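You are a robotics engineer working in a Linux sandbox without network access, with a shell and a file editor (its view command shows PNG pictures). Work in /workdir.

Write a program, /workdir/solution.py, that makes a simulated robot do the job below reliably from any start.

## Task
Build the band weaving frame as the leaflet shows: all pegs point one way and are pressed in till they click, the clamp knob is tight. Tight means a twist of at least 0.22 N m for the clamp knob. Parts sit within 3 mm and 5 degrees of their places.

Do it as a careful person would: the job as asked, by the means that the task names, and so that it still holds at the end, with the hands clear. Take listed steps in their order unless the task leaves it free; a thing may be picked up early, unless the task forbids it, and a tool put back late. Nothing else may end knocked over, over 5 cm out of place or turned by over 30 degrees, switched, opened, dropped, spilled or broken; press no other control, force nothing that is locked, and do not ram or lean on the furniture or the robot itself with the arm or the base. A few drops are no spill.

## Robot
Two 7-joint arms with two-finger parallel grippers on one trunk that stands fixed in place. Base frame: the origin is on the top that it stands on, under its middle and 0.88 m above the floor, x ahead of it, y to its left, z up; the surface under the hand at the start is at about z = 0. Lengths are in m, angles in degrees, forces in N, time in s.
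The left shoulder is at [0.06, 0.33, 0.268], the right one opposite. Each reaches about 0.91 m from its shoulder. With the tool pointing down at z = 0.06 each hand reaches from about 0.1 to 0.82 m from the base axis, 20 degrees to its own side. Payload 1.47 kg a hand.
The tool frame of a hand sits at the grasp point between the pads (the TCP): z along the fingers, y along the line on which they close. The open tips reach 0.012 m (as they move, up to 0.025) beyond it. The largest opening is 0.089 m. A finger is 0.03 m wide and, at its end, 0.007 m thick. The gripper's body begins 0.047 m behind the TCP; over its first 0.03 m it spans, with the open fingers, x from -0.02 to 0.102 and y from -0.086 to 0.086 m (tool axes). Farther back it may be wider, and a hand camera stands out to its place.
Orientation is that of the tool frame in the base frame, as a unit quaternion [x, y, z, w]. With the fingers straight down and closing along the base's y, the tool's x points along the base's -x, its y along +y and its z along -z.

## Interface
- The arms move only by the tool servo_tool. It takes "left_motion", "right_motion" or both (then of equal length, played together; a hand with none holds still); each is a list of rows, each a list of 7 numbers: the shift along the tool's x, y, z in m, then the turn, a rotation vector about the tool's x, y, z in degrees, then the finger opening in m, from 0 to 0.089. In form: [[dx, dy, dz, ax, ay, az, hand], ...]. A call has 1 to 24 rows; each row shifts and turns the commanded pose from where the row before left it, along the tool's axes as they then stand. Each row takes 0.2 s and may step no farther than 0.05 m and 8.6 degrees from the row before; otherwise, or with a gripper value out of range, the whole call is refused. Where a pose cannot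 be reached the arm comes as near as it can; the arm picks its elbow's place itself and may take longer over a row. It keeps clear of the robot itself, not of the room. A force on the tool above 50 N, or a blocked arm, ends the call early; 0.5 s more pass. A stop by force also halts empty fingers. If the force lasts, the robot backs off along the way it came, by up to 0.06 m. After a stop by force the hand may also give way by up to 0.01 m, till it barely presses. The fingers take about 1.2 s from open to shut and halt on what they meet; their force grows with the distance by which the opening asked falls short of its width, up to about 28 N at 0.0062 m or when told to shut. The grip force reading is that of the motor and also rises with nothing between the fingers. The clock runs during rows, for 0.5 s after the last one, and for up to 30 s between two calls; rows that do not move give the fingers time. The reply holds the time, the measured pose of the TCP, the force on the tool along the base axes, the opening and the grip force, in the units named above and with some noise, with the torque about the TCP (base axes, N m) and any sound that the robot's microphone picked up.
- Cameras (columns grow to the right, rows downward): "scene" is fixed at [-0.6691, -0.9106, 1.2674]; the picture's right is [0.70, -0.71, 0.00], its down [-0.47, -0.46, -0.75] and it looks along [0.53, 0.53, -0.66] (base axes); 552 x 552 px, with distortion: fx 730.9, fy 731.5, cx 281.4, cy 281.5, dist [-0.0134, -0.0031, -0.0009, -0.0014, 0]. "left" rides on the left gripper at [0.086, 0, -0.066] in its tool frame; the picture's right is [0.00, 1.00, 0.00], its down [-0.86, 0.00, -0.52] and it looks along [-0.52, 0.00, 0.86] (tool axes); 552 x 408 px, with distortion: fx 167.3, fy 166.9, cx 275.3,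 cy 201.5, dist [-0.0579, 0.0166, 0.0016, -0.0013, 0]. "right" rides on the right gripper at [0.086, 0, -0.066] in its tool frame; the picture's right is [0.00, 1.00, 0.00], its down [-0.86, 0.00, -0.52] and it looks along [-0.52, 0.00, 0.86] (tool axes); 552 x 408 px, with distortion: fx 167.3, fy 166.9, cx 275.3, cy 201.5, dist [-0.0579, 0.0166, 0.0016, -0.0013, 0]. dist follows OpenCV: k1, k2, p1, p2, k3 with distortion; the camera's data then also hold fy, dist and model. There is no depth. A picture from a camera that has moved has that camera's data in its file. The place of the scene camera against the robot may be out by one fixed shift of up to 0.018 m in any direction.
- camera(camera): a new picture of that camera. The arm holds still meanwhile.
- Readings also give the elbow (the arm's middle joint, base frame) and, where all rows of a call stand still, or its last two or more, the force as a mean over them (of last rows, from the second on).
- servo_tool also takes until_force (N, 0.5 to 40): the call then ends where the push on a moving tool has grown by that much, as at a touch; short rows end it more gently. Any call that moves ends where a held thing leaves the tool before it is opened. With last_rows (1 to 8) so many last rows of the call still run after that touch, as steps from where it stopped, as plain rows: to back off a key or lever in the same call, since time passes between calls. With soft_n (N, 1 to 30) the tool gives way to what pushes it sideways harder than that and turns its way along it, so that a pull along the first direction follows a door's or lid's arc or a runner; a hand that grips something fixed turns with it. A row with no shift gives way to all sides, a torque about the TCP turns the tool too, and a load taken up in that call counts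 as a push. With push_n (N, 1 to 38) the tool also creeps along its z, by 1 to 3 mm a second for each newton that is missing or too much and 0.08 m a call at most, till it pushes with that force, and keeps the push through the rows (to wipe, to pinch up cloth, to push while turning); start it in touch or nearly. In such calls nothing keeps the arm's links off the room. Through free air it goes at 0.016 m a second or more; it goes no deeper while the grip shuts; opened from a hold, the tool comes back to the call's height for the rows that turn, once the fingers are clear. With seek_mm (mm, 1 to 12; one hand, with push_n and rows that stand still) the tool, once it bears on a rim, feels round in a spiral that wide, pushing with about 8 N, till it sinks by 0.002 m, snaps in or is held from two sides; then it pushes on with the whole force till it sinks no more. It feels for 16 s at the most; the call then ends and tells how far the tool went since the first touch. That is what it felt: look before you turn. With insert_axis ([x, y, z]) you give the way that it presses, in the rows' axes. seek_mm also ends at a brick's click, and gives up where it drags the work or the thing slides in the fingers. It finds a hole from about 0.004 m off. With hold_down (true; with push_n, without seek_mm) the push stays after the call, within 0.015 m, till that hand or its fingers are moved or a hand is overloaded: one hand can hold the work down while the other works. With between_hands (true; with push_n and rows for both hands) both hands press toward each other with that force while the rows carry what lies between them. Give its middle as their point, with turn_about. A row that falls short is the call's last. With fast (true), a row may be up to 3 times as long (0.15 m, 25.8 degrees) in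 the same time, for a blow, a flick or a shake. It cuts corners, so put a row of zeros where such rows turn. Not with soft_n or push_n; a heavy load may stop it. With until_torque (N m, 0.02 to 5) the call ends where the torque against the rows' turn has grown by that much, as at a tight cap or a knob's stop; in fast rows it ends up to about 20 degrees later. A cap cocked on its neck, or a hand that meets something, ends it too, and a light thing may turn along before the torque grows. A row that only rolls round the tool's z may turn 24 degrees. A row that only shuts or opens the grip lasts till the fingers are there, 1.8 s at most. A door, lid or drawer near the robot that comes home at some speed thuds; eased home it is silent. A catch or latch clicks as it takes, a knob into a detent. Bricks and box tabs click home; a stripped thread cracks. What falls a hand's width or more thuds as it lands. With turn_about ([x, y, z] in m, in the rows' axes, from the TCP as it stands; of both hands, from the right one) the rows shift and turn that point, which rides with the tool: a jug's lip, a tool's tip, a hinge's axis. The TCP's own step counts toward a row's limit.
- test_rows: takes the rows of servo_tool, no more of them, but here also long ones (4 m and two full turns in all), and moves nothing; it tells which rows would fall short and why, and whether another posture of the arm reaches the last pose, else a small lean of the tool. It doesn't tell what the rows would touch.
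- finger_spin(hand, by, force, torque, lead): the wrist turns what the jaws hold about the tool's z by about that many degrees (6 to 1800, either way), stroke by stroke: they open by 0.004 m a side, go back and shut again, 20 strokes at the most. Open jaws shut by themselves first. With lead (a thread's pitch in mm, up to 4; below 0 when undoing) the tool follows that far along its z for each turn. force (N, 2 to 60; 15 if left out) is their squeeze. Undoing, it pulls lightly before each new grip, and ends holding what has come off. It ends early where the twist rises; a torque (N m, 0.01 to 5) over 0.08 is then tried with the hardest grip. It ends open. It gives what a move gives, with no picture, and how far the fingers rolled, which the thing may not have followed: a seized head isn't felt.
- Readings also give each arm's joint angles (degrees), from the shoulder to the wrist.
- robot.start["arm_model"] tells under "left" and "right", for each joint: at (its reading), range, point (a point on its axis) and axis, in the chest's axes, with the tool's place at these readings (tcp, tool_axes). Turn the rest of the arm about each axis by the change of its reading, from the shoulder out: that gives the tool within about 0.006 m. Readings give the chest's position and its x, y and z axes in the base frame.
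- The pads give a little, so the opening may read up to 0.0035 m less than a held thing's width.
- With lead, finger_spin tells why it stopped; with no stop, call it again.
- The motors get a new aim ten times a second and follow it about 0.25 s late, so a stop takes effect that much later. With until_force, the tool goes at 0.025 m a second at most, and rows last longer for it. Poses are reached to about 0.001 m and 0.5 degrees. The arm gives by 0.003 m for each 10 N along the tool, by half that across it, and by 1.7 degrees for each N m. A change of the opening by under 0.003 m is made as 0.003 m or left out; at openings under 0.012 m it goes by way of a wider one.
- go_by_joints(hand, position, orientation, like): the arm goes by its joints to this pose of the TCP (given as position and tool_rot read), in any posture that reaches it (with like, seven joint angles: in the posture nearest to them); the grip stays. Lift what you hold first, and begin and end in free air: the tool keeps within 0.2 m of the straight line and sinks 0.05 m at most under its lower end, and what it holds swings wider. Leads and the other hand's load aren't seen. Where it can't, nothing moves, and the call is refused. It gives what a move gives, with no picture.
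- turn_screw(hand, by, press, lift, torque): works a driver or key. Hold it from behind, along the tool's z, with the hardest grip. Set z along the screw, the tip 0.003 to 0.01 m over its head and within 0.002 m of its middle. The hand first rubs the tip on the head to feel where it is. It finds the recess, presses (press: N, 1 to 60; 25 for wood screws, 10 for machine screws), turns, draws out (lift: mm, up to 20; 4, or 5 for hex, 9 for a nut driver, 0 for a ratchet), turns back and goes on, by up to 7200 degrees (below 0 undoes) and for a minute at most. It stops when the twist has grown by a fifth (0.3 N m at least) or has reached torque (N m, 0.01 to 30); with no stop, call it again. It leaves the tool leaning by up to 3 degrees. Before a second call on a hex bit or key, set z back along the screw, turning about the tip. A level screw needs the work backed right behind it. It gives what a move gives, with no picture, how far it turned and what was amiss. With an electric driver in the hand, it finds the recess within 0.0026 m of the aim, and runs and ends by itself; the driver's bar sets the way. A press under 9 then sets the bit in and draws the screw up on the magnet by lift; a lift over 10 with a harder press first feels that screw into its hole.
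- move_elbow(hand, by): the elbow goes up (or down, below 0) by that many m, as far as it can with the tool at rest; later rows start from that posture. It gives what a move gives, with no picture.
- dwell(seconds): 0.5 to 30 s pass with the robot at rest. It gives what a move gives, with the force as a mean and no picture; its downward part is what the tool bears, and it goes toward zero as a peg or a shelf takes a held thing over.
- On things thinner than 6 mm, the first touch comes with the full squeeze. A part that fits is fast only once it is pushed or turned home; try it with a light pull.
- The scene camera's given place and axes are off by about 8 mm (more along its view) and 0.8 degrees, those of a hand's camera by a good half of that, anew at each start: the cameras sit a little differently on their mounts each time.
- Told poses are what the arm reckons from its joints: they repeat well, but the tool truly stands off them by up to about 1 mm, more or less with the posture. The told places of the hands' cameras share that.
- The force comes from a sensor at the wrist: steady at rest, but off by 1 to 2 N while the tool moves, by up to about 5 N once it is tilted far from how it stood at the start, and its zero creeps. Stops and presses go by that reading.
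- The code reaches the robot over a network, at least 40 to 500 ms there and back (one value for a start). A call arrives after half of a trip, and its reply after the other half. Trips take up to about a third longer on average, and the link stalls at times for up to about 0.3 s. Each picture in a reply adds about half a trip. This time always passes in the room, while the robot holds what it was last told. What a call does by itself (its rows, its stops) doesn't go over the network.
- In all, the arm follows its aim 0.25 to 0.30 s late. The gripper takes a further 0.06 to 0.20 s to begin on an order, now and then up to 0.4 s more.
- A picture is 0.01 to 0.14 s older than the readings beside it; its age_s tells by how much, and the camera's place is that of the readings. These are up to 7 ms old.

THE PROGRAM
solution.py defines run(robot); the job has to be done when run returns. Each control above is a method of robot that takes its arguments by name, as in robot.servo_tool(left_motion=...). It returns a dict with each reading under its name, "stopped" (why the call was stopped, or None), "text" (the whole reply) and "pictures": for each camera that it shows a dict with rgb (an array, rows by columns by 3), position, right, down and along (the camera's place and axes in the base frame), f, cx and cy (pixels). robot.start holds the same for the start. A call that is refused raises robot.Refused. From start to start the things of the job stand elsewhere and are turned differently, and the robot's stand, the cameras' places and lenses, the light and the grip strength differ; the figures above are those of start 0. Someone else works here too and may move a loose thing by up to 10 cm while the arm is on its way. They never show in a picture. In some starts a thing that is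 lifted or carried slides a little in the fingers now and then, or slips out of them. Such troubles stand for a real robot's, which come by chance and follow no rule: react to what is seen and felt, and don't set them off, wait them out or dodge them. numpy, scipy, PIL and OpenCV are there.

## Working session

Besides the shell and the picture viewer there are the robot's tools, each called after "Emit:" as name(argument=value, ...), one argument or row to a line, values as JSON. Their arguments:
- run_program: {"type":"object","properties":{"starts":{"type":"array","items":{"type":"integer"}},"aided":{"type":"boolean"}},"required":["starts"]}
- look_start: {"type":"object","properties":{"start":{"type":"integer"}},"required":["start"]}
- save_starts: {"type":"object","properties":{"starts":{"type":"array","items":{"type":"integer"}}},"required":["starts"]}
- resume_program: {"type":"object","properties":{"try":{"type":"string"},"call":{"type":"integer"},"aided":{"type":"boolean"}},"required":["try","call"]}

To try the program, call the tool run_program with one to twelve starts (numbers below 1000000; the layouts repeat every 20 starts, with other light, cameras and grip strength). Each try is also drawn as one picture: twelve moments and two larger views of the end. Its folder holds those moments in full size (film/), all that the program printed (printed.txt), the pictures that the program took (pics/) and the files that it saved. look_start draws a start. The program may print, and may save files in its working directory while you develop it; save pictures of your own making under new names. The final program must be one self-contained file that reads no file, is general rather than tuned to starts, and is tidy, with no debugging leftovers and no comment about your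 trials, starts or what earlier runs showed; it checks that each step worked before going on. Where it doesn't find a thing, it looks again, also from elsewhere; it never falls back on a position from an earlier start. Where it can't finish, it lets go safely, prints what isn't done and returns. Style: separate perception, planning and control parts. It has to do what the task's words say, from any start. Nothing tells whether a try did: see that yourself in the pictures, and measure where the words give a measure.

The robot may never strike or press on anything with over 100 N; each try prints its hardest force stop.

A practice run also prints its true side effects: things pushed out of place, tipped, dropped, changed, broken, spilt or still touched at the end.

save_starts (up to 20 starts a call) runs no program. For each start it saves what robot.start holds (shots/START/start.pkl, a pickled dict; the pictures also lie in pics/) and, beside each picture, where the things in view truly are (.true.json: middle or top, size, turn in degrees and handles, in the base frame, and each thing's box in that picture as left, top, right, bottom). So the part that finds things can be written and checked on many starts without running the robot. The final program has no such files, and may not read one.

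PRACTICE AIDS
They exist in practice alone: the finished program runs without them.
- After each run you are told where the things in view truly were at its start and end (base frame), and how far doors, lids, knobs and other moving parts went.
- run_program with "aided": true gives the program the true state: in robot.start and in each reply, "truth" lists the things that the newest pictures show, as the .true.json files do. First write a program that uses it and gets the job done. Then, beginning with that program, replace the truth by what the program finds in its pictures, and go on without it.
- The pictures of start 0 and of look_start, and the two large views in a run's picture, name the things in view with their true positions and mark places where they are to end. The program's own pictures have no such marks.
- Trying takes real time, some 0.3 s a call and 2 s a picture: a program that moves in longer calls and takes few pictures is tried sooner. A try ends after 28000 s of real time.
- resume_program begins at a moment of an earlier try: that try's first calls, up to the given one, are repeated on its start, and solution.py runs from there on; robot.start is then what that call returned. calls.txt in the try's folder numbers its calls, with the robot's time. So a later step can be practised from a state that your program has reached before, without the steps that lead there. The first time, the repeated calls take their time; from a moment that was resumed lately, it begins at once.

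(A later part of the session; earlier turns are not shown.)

View /workdir/tmp/last044.png

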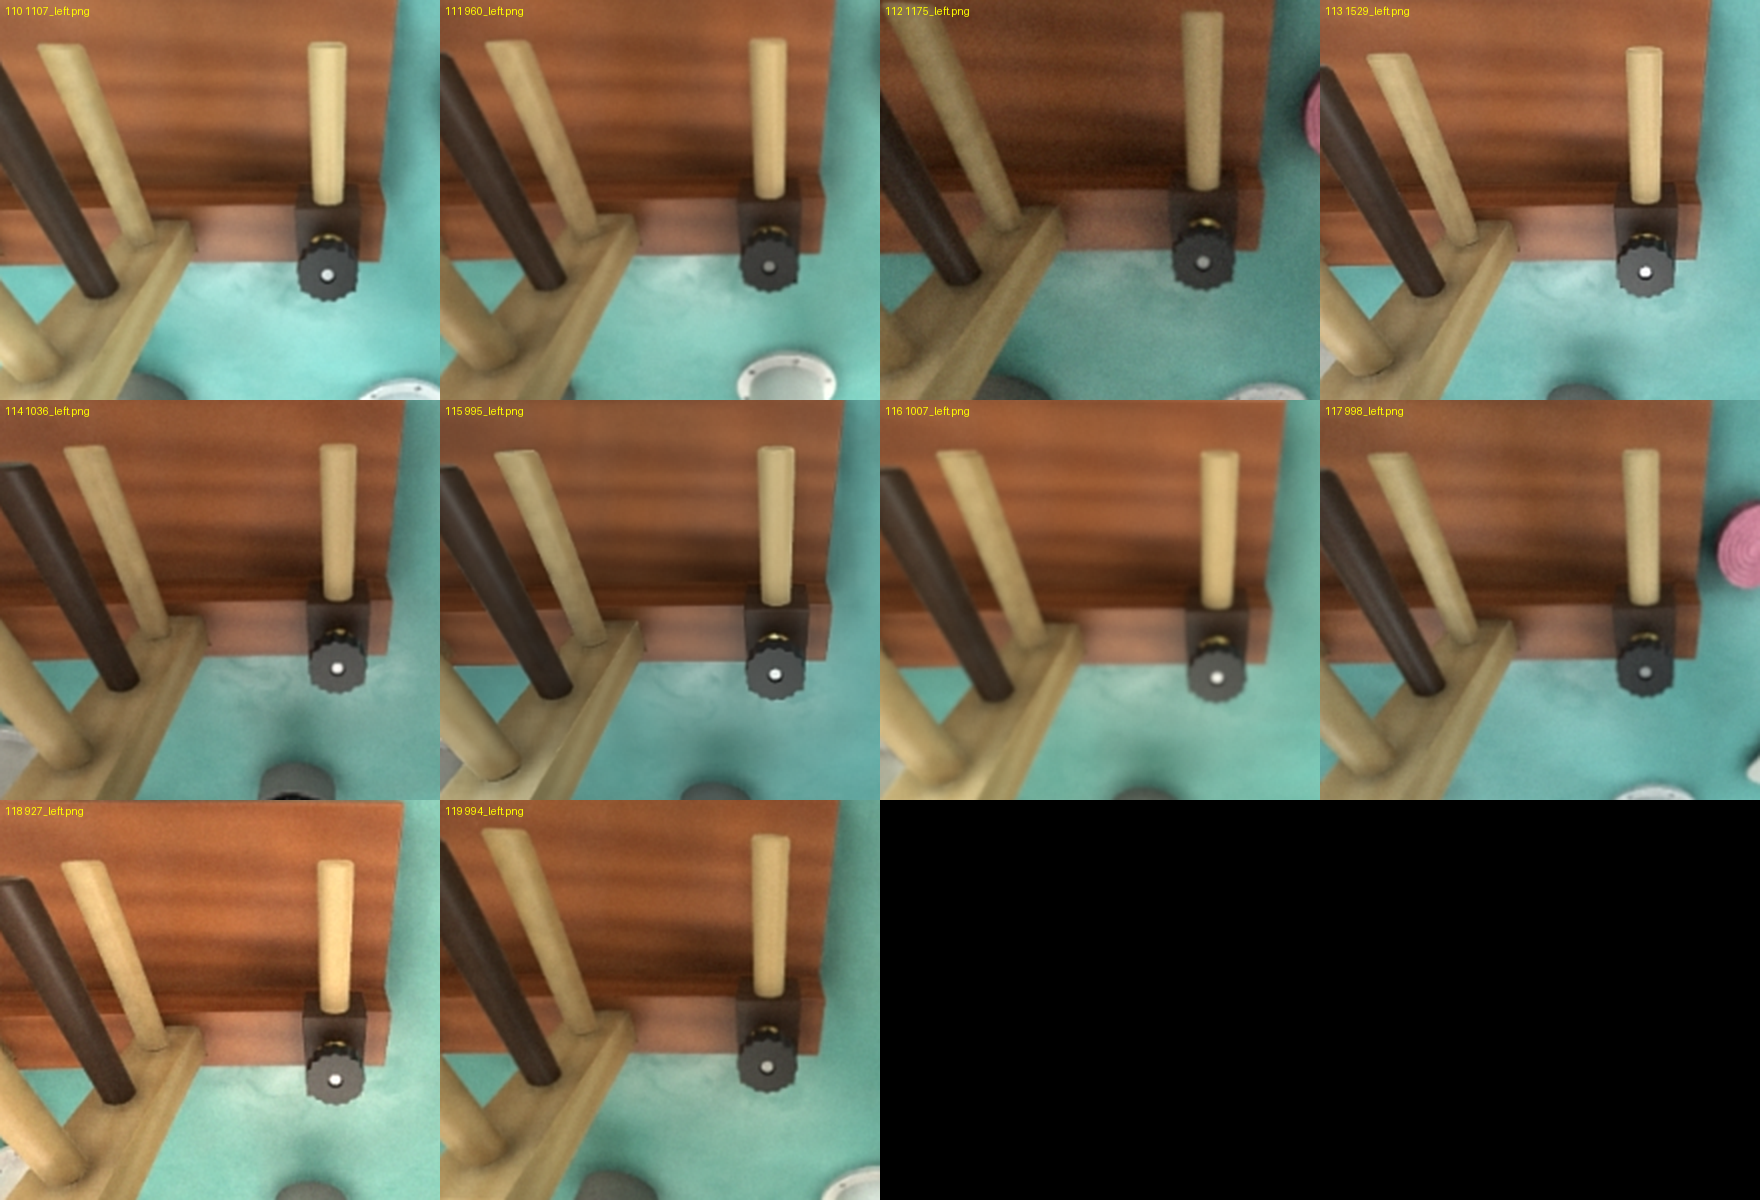

